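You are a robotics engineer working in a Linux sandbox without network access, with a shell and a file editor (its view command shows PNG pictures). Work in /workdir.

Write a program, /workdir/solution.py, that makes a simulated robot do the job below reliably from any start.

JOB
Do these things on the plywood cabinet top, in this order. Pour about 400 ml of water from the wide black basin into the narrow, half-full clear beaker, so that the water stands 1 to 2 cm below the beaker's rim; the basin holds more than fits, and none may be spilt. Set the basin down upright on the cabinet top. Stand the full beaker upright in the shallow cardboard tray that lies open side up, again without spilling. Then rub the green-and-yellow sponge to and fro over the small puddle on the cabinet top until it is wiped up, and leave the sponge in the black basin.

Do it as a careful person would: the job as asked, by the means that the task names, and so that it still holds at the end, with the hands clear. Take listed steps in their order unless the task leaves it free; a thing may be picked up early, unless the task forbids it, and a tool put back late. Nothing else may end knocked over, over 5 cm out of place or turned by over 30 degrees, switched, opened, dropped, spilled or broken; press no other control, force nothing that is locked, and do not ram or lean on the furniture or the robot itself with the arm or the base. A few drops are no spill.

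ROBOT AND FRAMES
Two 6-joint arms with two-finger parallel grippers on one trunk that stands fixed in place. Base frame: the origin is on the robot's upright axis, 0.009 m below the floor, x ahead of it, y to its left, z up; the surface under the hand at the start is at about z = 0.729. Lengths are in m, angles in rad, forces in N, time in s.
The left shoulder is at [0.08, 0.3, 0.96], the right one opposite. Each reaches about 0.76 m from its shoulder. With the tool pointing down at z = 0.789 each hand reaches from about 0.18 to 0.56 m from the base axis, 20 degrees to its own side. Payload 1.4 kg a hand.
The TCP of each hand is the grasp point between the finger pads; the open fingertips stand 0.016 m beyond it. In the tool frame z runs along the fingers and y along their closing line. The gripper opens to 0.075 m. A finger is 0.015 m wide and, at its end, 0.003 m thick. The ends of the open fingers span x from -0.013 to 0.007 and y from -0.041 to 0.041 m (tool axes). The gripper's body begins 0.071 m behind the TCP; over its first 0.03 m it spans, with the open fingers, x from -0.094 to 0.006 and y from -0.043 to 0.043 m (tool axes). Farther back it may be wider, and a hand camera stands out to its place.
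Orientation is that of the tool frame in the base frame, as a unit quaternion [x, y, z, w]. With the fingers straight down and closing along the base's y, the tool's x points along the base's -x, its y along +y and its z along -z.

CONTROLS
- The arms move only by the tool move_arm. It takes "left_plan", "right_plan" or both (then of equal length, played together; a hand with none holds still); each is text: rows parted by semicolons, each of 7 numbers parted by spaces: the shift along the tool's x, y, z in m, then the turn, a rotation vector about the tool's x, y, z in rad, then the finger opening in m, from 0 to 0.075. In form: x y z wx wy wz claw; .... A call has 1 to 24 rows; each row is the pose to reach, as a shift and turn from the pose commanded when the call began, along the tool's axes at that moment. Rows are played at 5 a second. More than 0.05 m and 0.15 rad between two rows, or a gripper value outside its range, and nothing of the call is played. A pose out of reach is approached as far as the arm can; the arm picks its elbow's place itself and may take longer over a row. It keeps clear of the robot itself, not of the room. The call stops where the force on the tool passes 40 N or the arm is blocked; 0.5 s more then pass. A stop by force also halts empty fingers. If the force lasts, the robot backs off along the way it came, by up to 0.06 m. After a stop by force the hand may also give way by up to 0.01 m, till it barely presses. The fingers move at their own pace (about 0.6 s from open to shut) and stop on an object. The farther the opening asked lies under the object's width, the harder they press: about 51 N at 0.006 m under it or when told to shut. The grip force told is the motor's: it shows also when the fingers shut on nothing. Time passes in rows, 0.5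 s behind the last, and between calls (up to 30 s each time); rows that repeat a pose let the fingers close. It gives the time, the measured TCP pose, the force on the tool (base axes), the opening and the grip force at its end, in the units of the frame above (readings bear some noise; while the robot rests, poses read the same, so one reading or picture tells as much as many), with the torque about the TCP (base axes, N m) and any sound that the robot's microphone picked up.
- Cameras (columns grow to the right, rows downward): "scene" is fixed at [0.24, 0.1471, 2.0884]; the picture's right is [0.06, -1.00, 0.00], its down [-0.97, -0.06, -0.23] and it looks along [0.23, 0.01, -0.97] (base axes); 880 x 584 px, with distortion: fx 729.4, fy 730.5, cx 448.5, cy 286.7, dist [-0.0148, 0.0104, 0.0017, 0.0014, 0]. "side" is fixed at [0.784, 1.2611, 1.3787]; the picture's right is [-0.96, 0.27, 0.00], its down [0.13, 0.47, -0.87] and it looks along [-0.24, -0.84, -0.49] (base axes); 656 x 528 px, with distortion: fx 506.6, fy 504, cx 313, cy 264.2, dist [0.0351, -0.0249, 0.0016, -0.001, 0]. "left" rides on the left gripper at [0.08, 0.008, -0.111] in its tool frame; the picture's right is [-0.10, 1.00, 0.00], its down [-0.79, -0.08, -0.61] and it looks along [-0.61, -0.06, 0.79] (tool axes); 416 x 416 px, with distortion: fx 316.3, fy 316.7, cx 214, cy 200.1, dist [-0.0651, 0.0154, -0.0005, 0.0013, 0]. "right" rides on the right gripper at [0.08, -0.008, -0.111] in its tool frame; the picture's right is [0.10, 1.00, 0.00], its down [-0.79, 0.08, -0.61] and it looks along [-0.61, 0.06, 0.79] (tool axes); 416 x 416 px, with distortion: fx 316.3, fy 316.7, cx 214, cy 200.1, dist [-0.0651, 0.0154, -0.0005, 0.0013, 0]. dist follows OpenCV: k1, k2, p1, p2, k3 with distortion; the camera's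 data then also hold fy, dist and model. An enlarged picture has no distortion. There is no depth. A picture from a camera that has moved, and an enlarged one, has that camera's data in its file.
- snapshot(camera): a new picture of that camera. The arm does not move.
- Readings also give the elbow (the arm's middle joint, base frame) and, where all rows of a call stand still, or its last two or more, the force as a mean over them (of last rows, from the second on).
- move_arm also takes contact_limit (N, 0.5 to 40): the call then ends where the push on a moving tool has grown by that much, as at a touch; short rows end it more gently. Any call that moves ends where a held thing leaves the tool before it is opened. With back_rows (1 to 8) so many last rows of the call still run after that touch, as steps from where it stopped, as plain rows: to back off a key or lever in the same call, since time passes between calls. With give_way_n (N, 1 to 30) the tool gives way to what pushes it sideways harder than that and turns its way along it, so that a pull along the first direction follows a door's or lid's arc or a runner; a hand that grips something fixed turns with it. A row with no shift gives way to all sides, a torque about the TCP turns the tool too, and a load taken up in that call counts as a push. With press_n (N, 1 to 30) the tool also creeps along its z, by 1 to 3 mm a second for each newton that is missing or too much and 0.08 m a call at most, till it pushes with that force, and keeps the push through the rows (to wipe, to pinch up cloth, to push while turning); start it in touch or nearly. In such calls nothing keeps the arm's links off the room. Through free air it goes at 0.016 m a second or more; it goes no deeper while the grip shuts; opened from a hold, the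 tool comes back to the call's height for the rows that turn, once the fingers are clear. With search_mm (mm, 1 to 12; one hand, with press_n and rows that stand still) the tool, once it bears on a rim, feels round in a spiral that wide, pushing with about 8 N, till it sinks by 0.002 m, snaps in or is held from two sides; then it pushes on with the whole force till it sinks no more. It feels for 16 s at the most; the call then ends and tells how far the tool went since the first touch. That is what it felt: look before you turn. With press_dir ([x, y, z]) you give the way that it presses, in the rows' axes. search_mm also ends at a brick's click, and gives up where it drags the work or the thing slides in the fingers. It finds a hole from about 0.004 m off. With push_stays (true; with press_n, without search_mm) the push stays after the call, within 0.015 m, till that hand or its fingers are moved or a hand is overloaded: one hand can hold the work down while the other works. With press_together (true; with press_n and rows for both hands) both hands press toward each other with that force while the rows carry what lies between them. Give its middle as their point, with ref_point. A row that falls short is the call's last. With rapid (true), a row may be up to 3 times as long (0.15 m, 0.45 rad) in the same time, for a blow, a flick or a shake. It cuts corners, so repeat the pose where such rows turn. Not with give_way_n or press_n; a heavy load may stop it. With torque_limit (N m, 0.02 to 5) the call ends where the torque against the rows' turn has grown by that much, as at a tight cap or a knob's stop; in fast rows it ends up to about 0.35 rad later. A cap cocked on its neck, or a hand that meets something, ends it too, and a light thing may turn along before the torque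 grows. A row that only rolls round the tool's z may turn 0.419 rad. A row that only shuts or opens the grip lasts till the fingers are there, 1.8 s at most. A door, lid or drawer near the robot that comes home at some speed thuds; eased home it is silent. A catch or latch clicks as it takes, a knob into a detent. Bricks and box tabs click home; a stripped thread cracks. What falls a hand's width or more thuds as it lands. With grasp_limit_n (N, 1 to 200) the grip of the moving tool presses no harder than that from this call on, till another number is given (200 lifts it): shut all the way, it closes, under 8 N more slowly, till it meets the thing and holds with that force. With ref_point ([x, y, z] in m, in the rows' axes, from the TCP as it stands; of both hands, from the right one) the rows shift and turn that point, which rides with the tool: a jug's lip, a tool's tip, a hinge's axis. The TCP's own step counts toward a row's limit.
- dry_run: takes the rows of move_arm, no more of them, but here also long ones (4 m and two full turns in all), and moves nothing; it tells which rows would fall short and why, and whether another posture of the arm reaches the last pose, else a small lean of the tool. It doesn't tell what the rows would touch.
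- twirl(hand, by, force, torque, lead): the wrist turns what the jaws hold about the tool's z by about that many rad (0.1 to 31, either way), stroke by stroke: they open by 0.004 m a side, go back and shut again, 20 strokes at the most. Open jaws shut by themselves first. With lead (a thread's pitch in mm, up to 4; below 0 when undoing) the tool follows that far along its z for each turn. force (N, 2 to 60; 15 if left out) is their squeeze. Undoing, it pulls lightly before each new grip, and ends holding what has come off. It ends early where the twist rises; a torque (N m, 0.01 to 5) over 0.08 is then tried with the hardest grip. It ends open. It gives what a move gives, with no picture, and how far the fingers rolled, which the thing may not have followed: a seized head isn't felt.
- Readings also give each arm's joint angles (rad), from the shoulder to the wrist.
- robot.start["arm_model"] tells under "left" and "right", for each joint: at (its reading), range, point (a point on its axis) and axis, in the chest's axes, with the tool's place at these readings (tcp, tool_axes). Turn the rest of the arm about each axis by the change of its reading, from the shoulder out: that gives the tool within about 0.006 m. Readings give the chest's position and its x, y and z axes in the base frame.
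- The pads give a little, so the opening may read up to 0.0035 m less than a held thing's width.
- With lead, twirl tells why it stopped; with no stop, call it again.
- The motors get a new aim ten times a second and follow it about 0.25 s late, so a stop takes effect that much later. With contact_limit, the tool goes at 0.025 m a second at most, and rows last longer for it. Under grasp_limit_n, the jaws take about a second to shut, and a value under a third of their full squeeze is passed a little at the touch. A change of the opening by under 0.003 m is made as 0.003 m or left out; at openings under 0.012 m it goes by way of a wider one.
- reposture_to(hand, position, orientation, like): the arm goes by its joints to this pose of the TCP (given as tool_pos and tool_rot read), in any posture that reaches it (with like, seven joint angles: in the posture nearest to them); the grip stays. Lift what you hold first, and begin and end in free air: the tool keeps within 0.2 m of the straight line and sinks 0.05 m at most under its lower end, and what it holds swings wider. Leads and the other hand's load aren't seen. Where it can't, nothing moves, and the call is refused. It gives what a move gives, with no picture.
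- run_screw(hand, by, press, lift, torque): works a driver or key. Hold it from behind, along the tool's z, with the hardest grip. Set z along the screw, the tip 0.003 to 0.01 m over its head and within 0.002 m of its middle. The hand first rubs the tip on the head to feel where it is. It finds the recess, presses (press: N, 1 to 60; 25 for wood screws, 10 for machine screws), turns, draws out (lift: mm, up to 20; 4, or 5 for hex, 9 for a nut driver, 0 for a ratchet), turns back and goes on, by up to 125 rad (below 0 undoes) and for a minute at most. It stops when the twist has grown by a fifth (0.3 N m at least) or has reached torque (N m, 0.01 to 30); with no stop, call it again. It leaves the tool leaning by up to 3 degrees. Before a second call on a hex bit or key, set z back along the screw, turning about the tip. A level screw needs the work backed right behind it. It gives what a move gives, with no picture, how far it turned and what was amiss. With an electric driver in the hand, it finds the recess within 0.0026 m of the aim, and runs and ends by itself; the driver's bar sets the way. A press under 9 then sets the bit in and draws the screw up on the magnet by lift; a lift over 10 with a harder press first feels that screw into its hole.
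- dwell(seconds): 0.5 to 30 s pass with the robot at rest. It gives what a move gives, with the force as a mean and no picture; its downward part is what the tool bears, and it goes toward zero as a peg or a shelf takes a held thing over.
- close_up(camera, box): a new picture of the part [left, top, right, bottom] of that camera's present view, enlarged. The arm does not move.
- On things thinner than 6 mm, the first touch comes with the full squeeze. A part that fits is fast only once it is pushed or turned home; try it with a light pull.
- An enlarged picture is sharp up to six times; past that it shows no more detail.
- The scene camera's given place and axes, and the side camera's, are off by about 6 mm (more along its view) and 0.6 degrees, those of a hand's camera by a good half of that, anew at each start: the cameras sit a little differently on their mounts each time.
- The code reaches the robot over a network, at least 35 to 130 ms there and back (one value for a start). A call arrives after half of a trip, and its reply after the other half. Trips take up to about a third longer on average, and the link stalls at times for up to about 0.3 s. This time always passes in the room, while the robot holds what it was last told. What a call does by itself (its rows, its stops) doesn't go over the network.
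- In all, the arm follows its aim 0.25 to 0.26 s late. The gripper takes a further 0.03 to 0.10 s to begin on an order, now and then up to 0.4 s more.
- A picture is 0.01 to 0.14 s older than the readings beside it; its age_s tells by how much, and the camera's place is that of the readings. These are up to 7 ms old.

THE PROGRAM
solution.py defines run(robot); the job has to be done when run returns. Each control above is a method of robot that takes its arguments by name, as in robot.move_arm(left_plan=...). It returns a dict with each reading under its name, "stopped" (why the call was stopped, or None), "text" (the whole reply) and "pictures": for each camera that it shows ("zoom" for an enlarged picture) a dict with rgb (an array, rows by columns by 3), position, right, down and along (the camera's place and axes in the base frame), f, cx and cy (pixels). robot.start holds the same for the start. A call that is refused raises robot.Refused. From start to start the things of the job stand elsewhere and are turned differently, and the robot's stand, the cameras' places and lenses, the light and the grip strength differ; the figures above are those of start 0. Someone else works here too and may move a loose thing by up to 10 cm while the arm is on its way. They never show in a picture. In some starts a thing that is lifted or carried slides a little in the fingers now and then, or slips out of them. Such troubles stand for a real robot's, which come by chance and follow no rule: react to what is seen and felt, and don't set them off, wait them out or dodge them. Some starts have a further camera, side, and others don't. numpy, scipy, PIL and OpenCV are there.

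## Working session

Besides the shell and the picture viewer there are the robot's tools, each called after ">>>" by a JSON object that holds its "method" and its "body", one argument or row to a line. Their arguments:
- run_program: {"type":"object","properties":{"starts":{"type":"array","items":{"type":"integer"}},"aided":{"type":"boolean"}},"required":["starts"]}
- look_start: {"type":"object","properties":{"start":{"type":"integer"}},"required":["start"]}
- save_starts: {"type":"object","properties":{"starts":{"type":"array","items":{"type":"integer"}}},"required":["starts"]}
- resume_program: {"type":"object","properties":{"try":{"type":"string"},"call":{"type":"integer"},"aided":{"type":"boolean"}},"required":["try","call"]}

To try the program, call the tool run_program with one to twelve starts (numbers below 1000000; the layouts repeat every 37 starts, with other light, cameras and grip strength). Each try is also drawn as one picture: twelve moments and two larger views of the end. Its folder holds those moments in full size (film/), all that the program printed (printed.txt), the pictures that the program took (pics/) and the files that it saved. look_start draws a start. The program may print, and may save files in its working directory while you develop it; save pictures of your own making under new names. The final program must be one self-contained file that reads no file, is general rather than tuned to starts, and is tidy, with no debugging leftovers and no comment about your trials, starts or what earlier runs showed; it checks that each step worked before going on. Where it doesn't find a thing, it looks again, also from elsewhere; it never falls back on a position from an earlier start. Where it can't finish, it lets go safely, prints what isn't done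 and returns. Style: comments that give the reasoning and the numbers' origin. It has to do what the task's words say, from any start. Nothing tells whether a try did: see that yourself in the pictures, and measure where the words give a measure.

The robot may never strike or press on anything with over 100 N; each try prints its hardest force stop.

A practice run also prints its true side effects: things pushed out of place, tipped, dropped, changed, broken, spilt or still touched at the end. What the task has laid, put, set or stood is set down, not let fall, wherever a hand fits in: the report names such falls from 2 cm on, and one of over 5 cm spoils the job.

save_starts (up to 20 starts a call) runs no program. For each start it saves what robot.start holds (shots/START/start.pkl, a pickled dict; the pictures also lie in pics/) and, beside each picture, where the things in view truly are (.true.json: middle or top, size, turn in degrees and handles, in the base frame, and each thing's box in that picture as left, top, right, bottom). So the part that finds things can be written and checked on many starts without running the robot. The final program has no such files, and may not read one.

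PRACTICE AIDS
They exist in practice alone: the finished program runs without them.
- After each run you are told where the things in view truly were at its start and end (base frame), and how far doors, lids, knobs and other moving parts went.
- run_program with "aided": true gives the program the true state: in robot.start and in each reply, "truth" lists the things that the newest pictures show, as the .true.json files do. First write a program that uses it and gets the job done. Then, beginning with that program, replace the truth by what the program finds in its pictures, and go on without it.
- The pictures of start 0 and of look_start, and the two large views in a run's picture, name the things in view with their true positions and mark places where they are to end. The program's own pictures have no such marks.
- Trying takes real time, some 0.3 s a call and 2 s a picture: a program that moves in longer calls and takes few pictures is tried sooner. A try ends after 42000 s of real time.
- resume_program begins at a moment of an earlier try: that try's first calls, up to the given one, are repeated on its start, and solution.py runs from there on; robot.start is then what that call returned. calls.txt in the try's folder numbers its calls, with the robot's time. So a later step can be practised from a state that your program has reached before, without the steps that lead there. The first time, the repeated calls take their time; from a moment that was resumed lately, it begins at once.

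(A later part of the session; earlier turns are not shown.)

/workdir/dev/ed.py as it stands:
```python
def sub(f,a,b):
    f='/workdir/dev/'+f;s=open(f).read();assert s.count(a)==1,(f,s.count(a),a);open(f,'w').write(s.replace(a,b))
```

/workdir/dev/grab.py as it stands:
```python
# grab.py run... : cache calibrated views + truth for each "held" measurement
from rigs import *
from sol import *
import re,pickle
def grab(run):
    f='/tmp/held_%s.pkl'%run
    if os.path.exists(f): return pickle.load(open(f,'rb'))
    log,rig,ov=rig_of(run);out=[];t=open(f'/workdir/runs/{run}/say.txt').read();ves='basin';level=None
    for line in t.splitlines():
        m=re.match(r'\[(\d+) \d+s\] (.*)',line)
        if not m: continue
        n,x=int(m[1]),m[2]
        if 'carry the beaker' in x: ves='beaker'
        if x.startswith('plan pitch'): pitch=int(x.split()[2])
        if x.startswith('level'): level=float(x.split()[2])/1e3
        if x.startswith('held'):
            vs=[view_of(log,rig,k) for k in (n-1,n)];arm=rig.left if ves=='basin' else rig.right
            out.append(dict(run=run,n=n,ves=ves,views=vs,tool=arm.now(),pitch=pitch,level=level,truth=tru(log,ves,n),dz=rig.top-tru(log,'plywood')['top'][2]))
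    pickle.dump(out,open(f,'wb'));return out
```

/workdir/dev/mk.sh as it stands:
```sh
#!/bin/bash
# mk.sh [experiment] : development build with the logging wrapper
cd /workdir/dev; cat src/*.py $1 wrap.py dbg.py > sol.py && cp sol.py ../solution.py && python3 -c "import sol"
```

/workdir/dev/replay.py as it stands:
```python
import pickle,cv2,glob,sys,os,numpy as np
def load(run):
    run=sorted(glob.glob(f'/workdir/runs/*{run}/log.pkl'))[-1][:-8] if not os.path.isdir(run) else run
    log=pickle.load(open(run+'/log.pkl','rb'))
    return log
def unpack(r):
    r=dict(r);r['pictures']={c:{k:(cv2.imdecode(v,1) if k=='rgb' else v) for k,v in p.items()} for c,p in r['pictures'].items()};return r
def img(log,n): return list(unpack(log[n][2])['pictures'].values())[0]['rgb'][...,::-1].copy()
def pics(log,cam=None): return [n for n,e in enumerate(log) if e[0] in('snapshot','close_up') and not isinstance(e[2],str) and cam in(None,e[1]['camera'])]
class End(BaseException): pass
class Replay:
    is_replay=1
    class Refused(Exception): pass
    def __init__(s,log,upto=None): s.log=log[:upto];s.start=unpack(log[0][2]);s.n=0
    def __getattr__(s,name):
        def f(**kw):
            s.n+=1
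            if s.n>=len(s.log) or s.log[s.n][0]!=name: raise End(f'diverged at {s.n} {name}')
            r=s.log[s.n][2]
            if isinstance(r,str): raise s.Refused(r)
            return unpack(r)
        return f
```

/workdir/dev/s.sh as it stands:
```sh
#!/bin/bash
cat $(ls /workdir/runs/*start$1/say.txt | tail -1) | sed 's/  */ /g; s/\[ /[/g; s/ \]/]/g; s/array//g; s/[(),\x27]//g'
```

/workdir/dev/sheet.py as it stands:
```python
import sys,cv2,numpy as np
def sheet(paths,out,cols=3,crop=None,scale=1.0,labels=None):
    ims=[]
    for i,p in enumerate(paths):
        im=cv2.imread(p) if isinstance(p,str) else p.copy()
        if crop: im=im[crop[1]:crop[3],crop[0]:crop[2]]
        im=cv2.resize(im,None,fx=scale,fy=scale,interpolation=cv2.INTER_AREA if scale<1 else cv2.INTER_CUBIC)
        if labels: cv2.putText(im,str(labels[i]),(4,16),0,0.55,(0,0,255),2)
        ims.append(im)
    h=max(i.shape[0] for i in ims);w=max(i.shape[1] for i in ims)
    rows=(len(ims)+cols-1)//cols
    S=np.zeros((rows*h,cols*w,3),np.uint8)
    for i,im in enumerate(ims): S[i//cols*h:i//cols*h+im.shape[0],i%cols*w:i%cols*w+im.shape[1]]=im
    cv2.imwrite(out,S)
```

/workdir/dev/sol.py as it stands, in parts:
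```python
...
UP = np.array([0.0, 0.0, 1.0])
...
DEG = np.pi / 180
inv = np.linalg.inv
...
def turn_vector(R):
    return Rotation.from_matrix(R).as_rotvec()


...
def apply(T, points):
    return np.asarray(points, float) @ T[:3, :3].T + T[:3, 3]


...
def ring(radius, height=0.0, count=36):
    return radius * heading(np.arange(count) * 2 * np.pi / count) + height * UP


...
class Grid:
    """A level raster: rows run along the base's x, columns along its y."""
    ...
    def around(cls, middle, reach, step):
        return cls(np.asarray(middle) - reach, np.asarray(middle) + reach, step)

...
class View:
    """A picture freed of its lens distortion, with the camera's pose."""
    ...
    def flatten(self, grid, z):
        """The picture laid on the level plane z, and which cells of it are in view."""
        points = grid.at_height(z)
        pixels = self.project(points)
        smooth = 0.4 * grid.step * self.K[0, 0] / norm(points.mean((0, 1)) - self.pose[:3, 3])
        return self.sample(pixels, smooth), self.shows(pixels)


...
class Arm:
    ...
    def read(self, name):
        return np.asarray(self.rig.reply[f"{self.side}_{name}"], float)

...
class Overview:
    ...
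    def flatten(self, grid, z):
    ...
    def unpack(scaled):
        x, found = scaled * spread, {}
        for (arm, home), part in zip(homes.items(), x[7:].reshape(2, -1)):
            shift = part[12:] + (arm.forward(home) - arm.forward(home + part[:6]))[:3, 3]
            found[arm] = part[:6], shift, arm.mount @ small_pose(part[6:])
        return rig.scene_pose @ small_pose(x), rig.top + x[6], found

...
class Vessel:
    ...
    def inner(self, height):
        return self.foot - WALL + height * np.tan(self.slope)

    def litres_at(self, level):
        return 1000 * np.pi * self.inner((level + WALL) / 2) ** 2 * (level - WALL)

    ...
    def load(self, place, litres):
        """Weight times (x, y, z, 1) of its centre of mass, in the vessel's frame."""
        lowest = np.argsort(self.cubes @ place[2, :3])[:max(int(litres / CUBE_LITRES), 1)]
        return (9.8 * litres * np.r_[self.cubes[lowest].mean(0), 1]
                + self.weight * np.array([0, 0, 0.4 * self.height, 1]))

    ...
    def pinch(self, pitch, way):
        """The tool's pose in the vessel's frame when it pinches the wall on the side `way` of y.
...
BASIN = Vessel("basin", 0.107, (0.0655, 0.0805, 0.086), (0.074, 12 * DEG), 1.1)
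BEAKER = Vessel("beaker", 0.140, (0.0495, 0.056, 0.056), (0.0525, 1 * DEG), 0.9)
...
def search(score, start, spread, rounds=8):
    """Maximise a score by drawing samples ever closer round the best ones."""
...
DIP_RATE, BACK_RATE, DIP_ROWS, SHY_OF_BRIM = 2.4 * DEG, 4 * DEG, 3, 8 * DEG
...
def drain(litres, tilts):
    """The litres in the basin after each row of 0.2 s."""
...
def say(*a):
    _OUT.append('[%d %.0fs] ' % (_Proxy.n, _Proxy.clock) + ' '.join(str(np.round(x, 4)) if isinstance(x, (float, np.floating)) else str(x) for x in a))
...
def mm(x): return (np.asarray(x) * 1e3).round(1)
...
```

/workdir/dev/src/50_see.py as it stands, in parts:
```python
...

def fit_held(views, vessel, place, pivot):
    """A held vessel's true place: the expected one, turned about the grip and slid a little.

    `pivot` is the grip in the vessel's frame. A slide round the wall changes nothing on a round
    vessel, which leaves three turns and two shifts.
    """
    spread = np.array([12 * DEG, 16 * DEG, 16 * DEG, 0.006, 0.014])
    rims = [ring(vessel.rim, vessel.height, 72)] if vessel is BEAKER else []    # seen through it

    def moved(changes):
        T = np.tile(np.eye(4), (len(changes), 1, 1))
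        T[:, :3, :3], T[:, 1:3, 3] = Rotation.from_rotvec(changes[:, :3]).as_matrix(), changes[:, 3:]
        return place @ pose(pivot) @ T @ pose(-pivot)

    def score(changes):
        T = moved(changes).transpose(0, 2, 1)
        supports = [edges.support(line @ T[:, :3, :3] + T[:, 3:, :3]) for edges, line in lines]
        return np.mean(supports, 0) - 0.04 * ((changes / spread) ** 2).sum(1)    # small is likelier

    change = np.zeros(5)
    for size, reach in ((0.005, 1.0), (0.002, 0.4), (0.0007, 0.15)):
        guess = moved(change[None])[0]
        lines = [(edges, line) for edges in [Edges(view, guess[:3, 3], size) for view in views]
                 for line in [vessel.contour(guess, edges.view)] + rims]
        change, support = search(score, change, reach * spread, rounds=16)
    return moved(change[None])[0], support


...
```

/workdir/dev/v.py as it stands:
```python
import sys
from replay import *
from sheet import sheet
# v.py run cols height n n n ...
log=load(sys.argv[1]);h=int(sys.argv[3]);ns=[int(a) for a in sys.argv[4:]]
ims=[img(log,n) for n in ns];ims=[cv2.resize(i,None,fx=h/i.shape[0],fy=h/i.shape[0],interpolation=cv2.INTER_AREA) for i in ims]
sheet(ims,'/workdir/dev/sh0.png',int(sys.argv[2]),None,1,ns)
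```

```bash
cd /workdir/dev; python3 - <<'E'
from ed import sub
S='src/50_see.py'
sub(S,'def fit_held(views, vessel, place, pivot):','def fit_held(views, vessel, place, pivot, marks):')
sub(S,'''    rims = [ring(vessel.rim, vessel.height, 72)] if vessel is BEAKER else []    # seen through it
''','')
sub(S,'+ rims]','+ marks]')
E
./mk.sh; cat > t_h.py <<'E'
from grab import *
for run in ('013_start0','013_start13','013_start1','013_start2','013_start3','012_start6'):
    for e in [e for e in grab(run) if e['ves']=='beaker']:
        g=BEAKER.pinch(e['pitch']*DEG,-1);P=e['tool']@inv(g);o=[]
        marks=[ring(.056,.14,72),ring(BEAKER.inner(e['level']),e['level'],72)]
        for vs in (e['views'],e['views'][1:]):
            F,s=fit_held(vs,BEAKER,P,g[:3,3],marks)
            o+=['|',round(s,2),(turn_vector((inv(P)@F)[:3,:3])/DEG).round(0),mm((inv(F)@e['tool']-g)[1:3,3]).round(),(mm(apply(F,.07*UP)-e['truth']['centre'])).round(),round(np.arccos(F[2,2])/DEG,1)]
        print(run[9:],e['n'],e['truth']['tilt'],round(np.arccos(P[2,2])/DEG,1),*o)
E
python3 t_h.py | sed 's/\. / /g; s/\.\]/]/g; s/  */ /g'
```

```text
0 124 1 0.6 | 0.57 [ 2 -2 -7] [-1 -4] [-1 1 4] 2.3 | 0.53 [2 1 1] [-2 -5] [-8 -3 5] 2.0
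0 127 0 1.0 | 0.62 [ 1 -1 -6] [ 1 -4] [-1 0 3] 0.6 | 0.53 [ 1 -1 0] [-2 -6] [-7 0 5] 0.8
0 133 1 2.2 | 0.59 [ 1 -1 -3] [ 2 -4] [-4 -2 0] 0.9 | 0.52 [-1 7 1] [-0 2] [-12 -3 -7] 8.5
13 118 1 0.8 | 0.52 [ 1 0 -8] [-1 -7] [2 1 2] 1.4 | 0.64 [ 1 -1 -7] [ 2 -8] [ 3 -2 3] 1.4
13 121 1 1.4 | 0.51 [ 1 -0 -9] [-1 -8] [2 1 2] 0.7 | 0.45 [-2 10 -5] [-2 1] [-7 -6 -9] 11.1
13 127 1 0.9 | 0.59 [ 1 -0 -8] [-0 -7] [ 2 -2 -1] 0.3 | 0.47 [-3 7 -8] [-1 -1] [-4 -4 -9] 8.2
13 130 1 1.3 | 0.52 [ 3 -2 -7] [ 1 -3] [ 3 -2 -1] 2.2 | 0.67 [2 1 1] [-1 -7] [-6 -1 2] 1.4
1 145 0 0.5 | 0.49 [ 0 -0 -5] [-0 6] [-1 -1 -7] 0.4 | 0.5 [ 3 12 7] [ 0 14] [-19 -4 -9] 12.5
1 148 3 2.6 | 0.51 [ 1 3 -4] [1 8] [-5 0 -8] 1.1 | 0.53 [ -3 7 -16] [-3 2] [ 3 3 -5] 4.7
1 154 3 3.4 | 0.55 [ 1 -0 -3] [-2 -6] [-2 0 2] 3.2 | 0.54 [-2 13 8] [-3 5] [-20 -4 -10] 10.5
1 157 6 6.4 | 0.56 [ 1 0 -2] [ 1 -7] [-3 1 4] 5.8 | 0.5 [-3 13 4] [-4 5] [-14 3 -11] 8.4
1 160 9 9.4 | 0.53 [ 1 0 -1] [ 1 -7] [-2 1 3] 8.6 | 0.52 [-4 14 2] [-5 3] [-12 4 -11] 10.1
2 127 0 0.3 | 0.54 [-0 -0 -8] [-1 -5] [0 1 3] 0.3 | 0.66 [ 1 -1 -9] [ 2 -4] [ 3 -0 3] 1.1
2 130 1 0.4 | 0.56 [ 1 -1 -5] [ 1 -4] [-0 -2 2] 1.1 | 0.6 [ 1 -1 -9] [ 1 -3] [2 1 1] 1.3
2 133 1 1.1 | 0.53 [ 0 -1 -9] [ 1 -4] [2 1 2] 0.5 | 0.57 [ 1 -0 1] [ 1 -5] [-5 -5 4] 0.7
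2 139 4 2.7 | 0.53 [ 0 -2 -9] [-0 -4] [ 3 -2 -1] 4.3 | 0.46 [-4 15 3] [-3 10] [-18 -6 -16] 13.2
2 142 0 0.9 | 0.52 [ 0 -1 -8] [ 2 -4] [ 2 -4 -2] 1.0 | 0.45 [-4 15 -6] [-2 10] [-11 -5 -18] 16.3
3 127 1 0.8 | 0.55 [ 0 -0 -6] [-0 0] [-1 0 -4] 1.0 | 0.68 [ 2 -1 -3] [-0 -7] [-3 -0 4] 2.4
3 130 1 1.3 | 0.54 [ 0 -0 -6] [-0 0] [-1 0 -5] 0.8 | 0.54 [ 1 -2 -9] [1 3] [ 2 2 -7] 1.0
3 133 1 1.5 | 0.54 [ 1 0 -8] [-2 -5] [-1 2 1] 0.9 | 0.69 [ 1 -0 -6] [ 2 -6] [-1 -1 4] 0.7
3 139 2 1.8 | 0.57 [ 2 0 -4] [-0 -6] [-1 -1 2] 1.2 | 0.53 [2 0 1] [-1 11] [ -6 -1 -16] 1.4
3 142 5 4.6 | 0.59 [ 2 -0 -5] [-0 -6] [1 2 2] 4.3 | 0.57 [-4 11 -2] [-3 3] [-10 -0 -10] 9.2
6 157 1 0.3 | 0.5 [ 2 -0 -7] [-1 -1] [-2 -1 3] 1.8 | 0.43 [ -5 5 -16] [-0 4] [ 5 -3 -8] 6.9
6 160 2 1.0 | 0.52 [ 1 -1 -8] [-2 -1] [-1 0 3] 2.4 | 0.53 [ 1 -2 -18] [-3 0] [7 6 2] 2.9
6 166 5 0.2 | 0.42 [ 1 -4 -9] [-1 2] [-2 -3 -1] 3.9 | 0.42 [ 1 -4 -8] [-4 0] [-3 0 1] 4.4
6 169 1 4.4 | 0.5 [ 2 -4 -10] [0 1] [-2 -4 0] 0.3 | 0.57 [ 2 -3 1] [ 0 -1] [-13 -4 3] 1.3
```

```bash
cd /workdir/dev; cat > drips.py <<'E'
# drips.py run... : the top round the beaker's first place, after it went to the tray
from rigs import *
from sol import *
from sheet import sheet
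import re
ims=[]
for run in sys.argv[1:]:
    log=load(run);t=open(sorted(glob.glob(f'/workdir/runs/*{run}/say.txt'))[-1]).read()
    b=np.array(re.search(r'found beaker \[(.*?)\]',t)[1].split(),float)
    n=int(re.search(r'\[(\d+) \d+s\] best pick up the sponge',t)[1]);g=Grid.around(b,.16,.001);out=np.zeros(g.xy.shape[:2]+(3,))
    ks=[k for k in pics(log,'scene') if k<=n][-6:]
    for k in ks:
        v=View(list(unpack(log[k][2])['pictures'].values())[0]);im,s=v.flatten(g,.72);out[s]=im[s]
    ims.append(np.uint8(out[::-1,::-1,::-1]).copy())
sheet(ims,'sh0.png',5,None,1,sys.argv[1:])
E
python3 drips.py start0 start13 start1 start2 start3
```

```text
(no output)
```

View /workdir/dev/sh0.png

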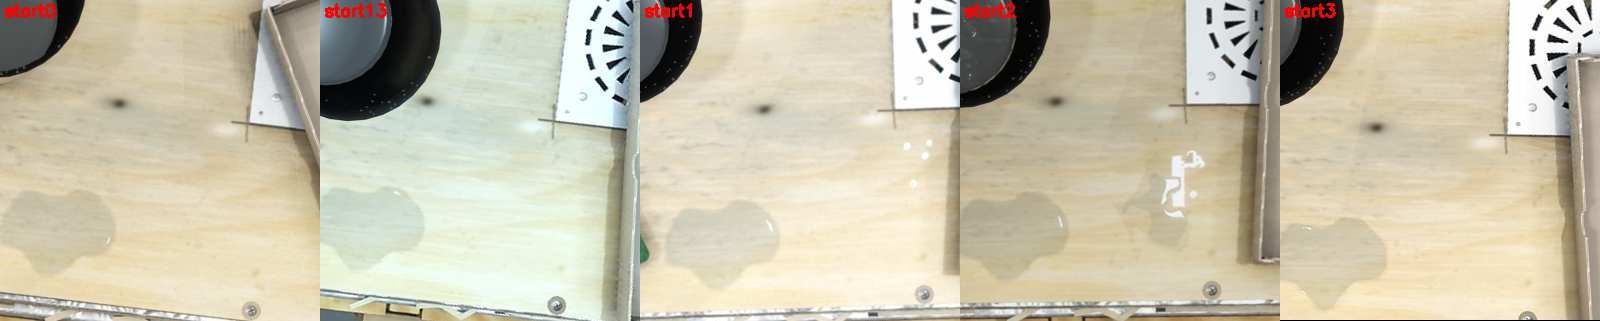

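```bash
cd /workdir/dev; for s in 2 1; do ./s.sh $s | sed -n '/plan pitch/,/down/p' | grep -E "held|plan|DIP" | head -9 | cut -c1-150; done; python3 v.py start2 4 400 65 66 69 72
```

```text
[40 62s] plan pitch 40 yaws [-4 -8] spot [0.646 0.136] [-125 -120]
[60 99s] held 0.59 rot [0.7 0.2 2.9] shift [0. 0.3 -3.9] lag [0.6 1. -0.6] o 0.0057 err [0.8 1.6 1.7] tilt 24.5 24
[63 101s] held 0.63 rot [0.4 0.1 -0.8] shift [-0. 2.8 -2.2] lag [-0.4 -3. 3.2] o 0.0057 err [0.6 2.5 2.] tilt 24.1 23
[68 106s] held 0.55 rot [-0.6 -0.5 0.8] shift [-0.1 -4.4 0.2] lag [0.6 1.1 1.2] o 0.0057 err [1.  3.2 4.5] tilt 28.7 28
[71 108s] held 0.58 rot [-2. -0.2 0.8] shift [-0. -1.9 0.9] lag [-0.1 2.5 3.1] o 0.0057 err [1.  3.5 5.] tilt 27.7 29
[74 110s] held 0.58 rot [0.5 0.4 -0.5] shift [0. -0.2 0.3] lag [-0.7 2.9 5.7] o 0.0057 err [0.4 3.2 5.1] tilt 29.4 30
[80 121s] DIP litres 0.674 wanted 0.248 poured 0.29 infer 0.719 tilts [28.8 53.5 38.2] 19
[83 122s] held 0.53 rot [-0.3 -0.1 -0.2] shift [-0. 4.3 0.8] lag [1.8 -0.6 2.2] o 0.0057 err [1.8 2.9 1.6] tilt 38.1 39
[89 132s] DIP litres 0.407 wanted 0.11 poured 0.116 infer 0.412 tilts [38.2 60.3 44.7] 18
[40 63s] plan pitch 40 yaws [23 -3] spot [0.656 0.192] [-122 -120]
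[51 88s] STOPPED stopped in row 5 left hand: the held thing left the tool; the commanded pose is now the measured one
[61 96s] plan pitch 40 yaws [39 -1] spot [0.66 0.212] [-122 -120]
[81 132s] held 0.61 rot [0.4 0.1 2.2] shift [0. 0.2 -1.9] lag [-0.7 0.9 2.1] o 0.0087 err [-1.  2.9 -0.5] tilt 24.9 24
[84 134s] held 0.61 rot [-0.1 -0.1 -0.5] shift [-0. 2.8 -1.5] lag [-1.3 -2.5 3.6] o 0.0087 err [-1.4 2.4 -1.1] tilt 24.4 24
[89 139s] held 0.57 rot [-0.1 0.3 0.4] shift [-0. -2.9 1.6] lag [1.8 0.3 1.7] o 0.0087 err [-1.8 2.9 -0.8] tilt 29.3 29
[95 150s] DIP litres 0.659 wanted 0.249 poured 0.288 infer 0.699 tilts [29.4 54.5 39.] 19
[98 151s] held 0.6 rot [-1.4 -0.5 0.3] shift [-0. 1.1 -1.5] lag [0.2 -2. 4.6] o 0.0087 err [-0.6 3.2 -0.2] tilt 38.3 39
[104 162s] DIP litres 0.391 wanted 0.114 poured 0.134 infer 0.411 tilts [39. 61.8 45.8] 19Traceback (most recent call last):
  File "/workdir/dev/v.py", line 6, in <module>
    ims=[img(log,n) for n in ns];ims=[cv2.resize(i,None,fx=h/i.shape[0],fy=h/i.shape[0],interpolation=cv2.INTER_AREA) for i in ims]
         ~~~^^^^^^^
  File "/workdir/dev/replay.py", line 8, in img
    def img(log,n): return list(unpack(log[n][2])['pictures'].values())[0]['rgb'][...,::-1].copy()
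                           ~~~~~~~~~~~~~~~~~~~~~~~~~~~~~~~~~~~~~~~~~~~~^^^
IndexError: list index out of range
```

View /workdir/dev/sh0.png

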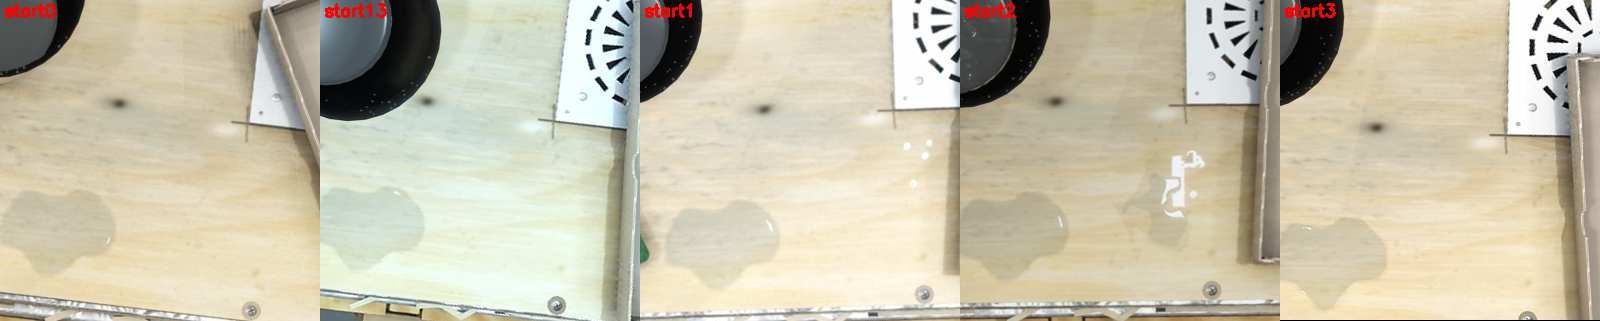

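```bash
cd /workdir/dev; cat > t_dip.py <<'E'
import glob,re,sol,sys
from sol import *
D=[]
for f in sorted(glob.glob('/workdir/runs/0[1-9][0-9]*/say.txt')):
    if '012_start13' in f or f<'/workdir/runs/'+sys.argv[1]: continue
    t=open(f).read();ds=re.findall(r'DIP litres (\S+) wanted (\S+) poured (\S+) infer \S+ tilts \[(.*?)\]',t)
    if len(ds)<2: continue
    lv=float(re.search(r'found basin.*?level (\S+)',t)[1])/1e3;E=[]
    for l,w,p,ti in ds:
        s,d,e=np.array(ti.split(),float)*DEG
        E.append((np.r_[np.linspace(s,d,int((d-s)/DIP_RATE)+2),[d]*(DIP_ROWS-1),np.linspace(d,e,int((d-e)/BACK_RATE)+2)],float(p)))
    D.append((f[14:-8],BASIN.litres_at(lv),E))
kept=BASIN.kept.copy()
def res(x):
    sol.WEIR=x[0];BASIN.kept=kept*x[2];o=[]
    for f,L,E in D:
        L=L*x[2]+x[1]
        for ti,p in E[:2]: o.append(L-drain(L,ti)[-1]-p);L-=p
    return np.array(o)
for name,fn,x0 in (('W',lambda x:res([x[0],0,1]),[3.5]),('W,d',lambda x:res([*x,1]),[3.5,0]),('W,s',lambda x:res([x[0],0,x[1]]),[3.5,1]),('all',res,[3.5,0,1])):
    r=least_squares(fn,x0,diff_step=1e-3);print(name,r.x,(r.fun*1e3).round().astype(int).reshape(-1,2).T)
print([d[0] for d in D])
E
python3 t_dip.py 011
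```

```text
W [6.723] [[  0 -10  -7   0  11 -10   6 -14]
 [  6  14   0   4  -3  -5   9  10]]
W,d [12.5302 -0.0311] [[  3  -7  -4   3  14  -7  10 -10]
 [  1   9  -5   0  -7 -10   5   5]]
W,s [8.7352 0.9654] [[  3  -7  -5   3  14  -7   9 -11]
 [  2  10  -5   0  -7 -10   5   6]]
all [9328.4084   -0.1275    1.0871] [[  3  -8  -4   2  13  -7   9 -10]
 [  0   9  -4   0  -5 -10   6   5]]
['011_start19', '012_start0', '012_start6', '013_start0', '013_start1', '013_start13', '013_start2', '013_start3']
```

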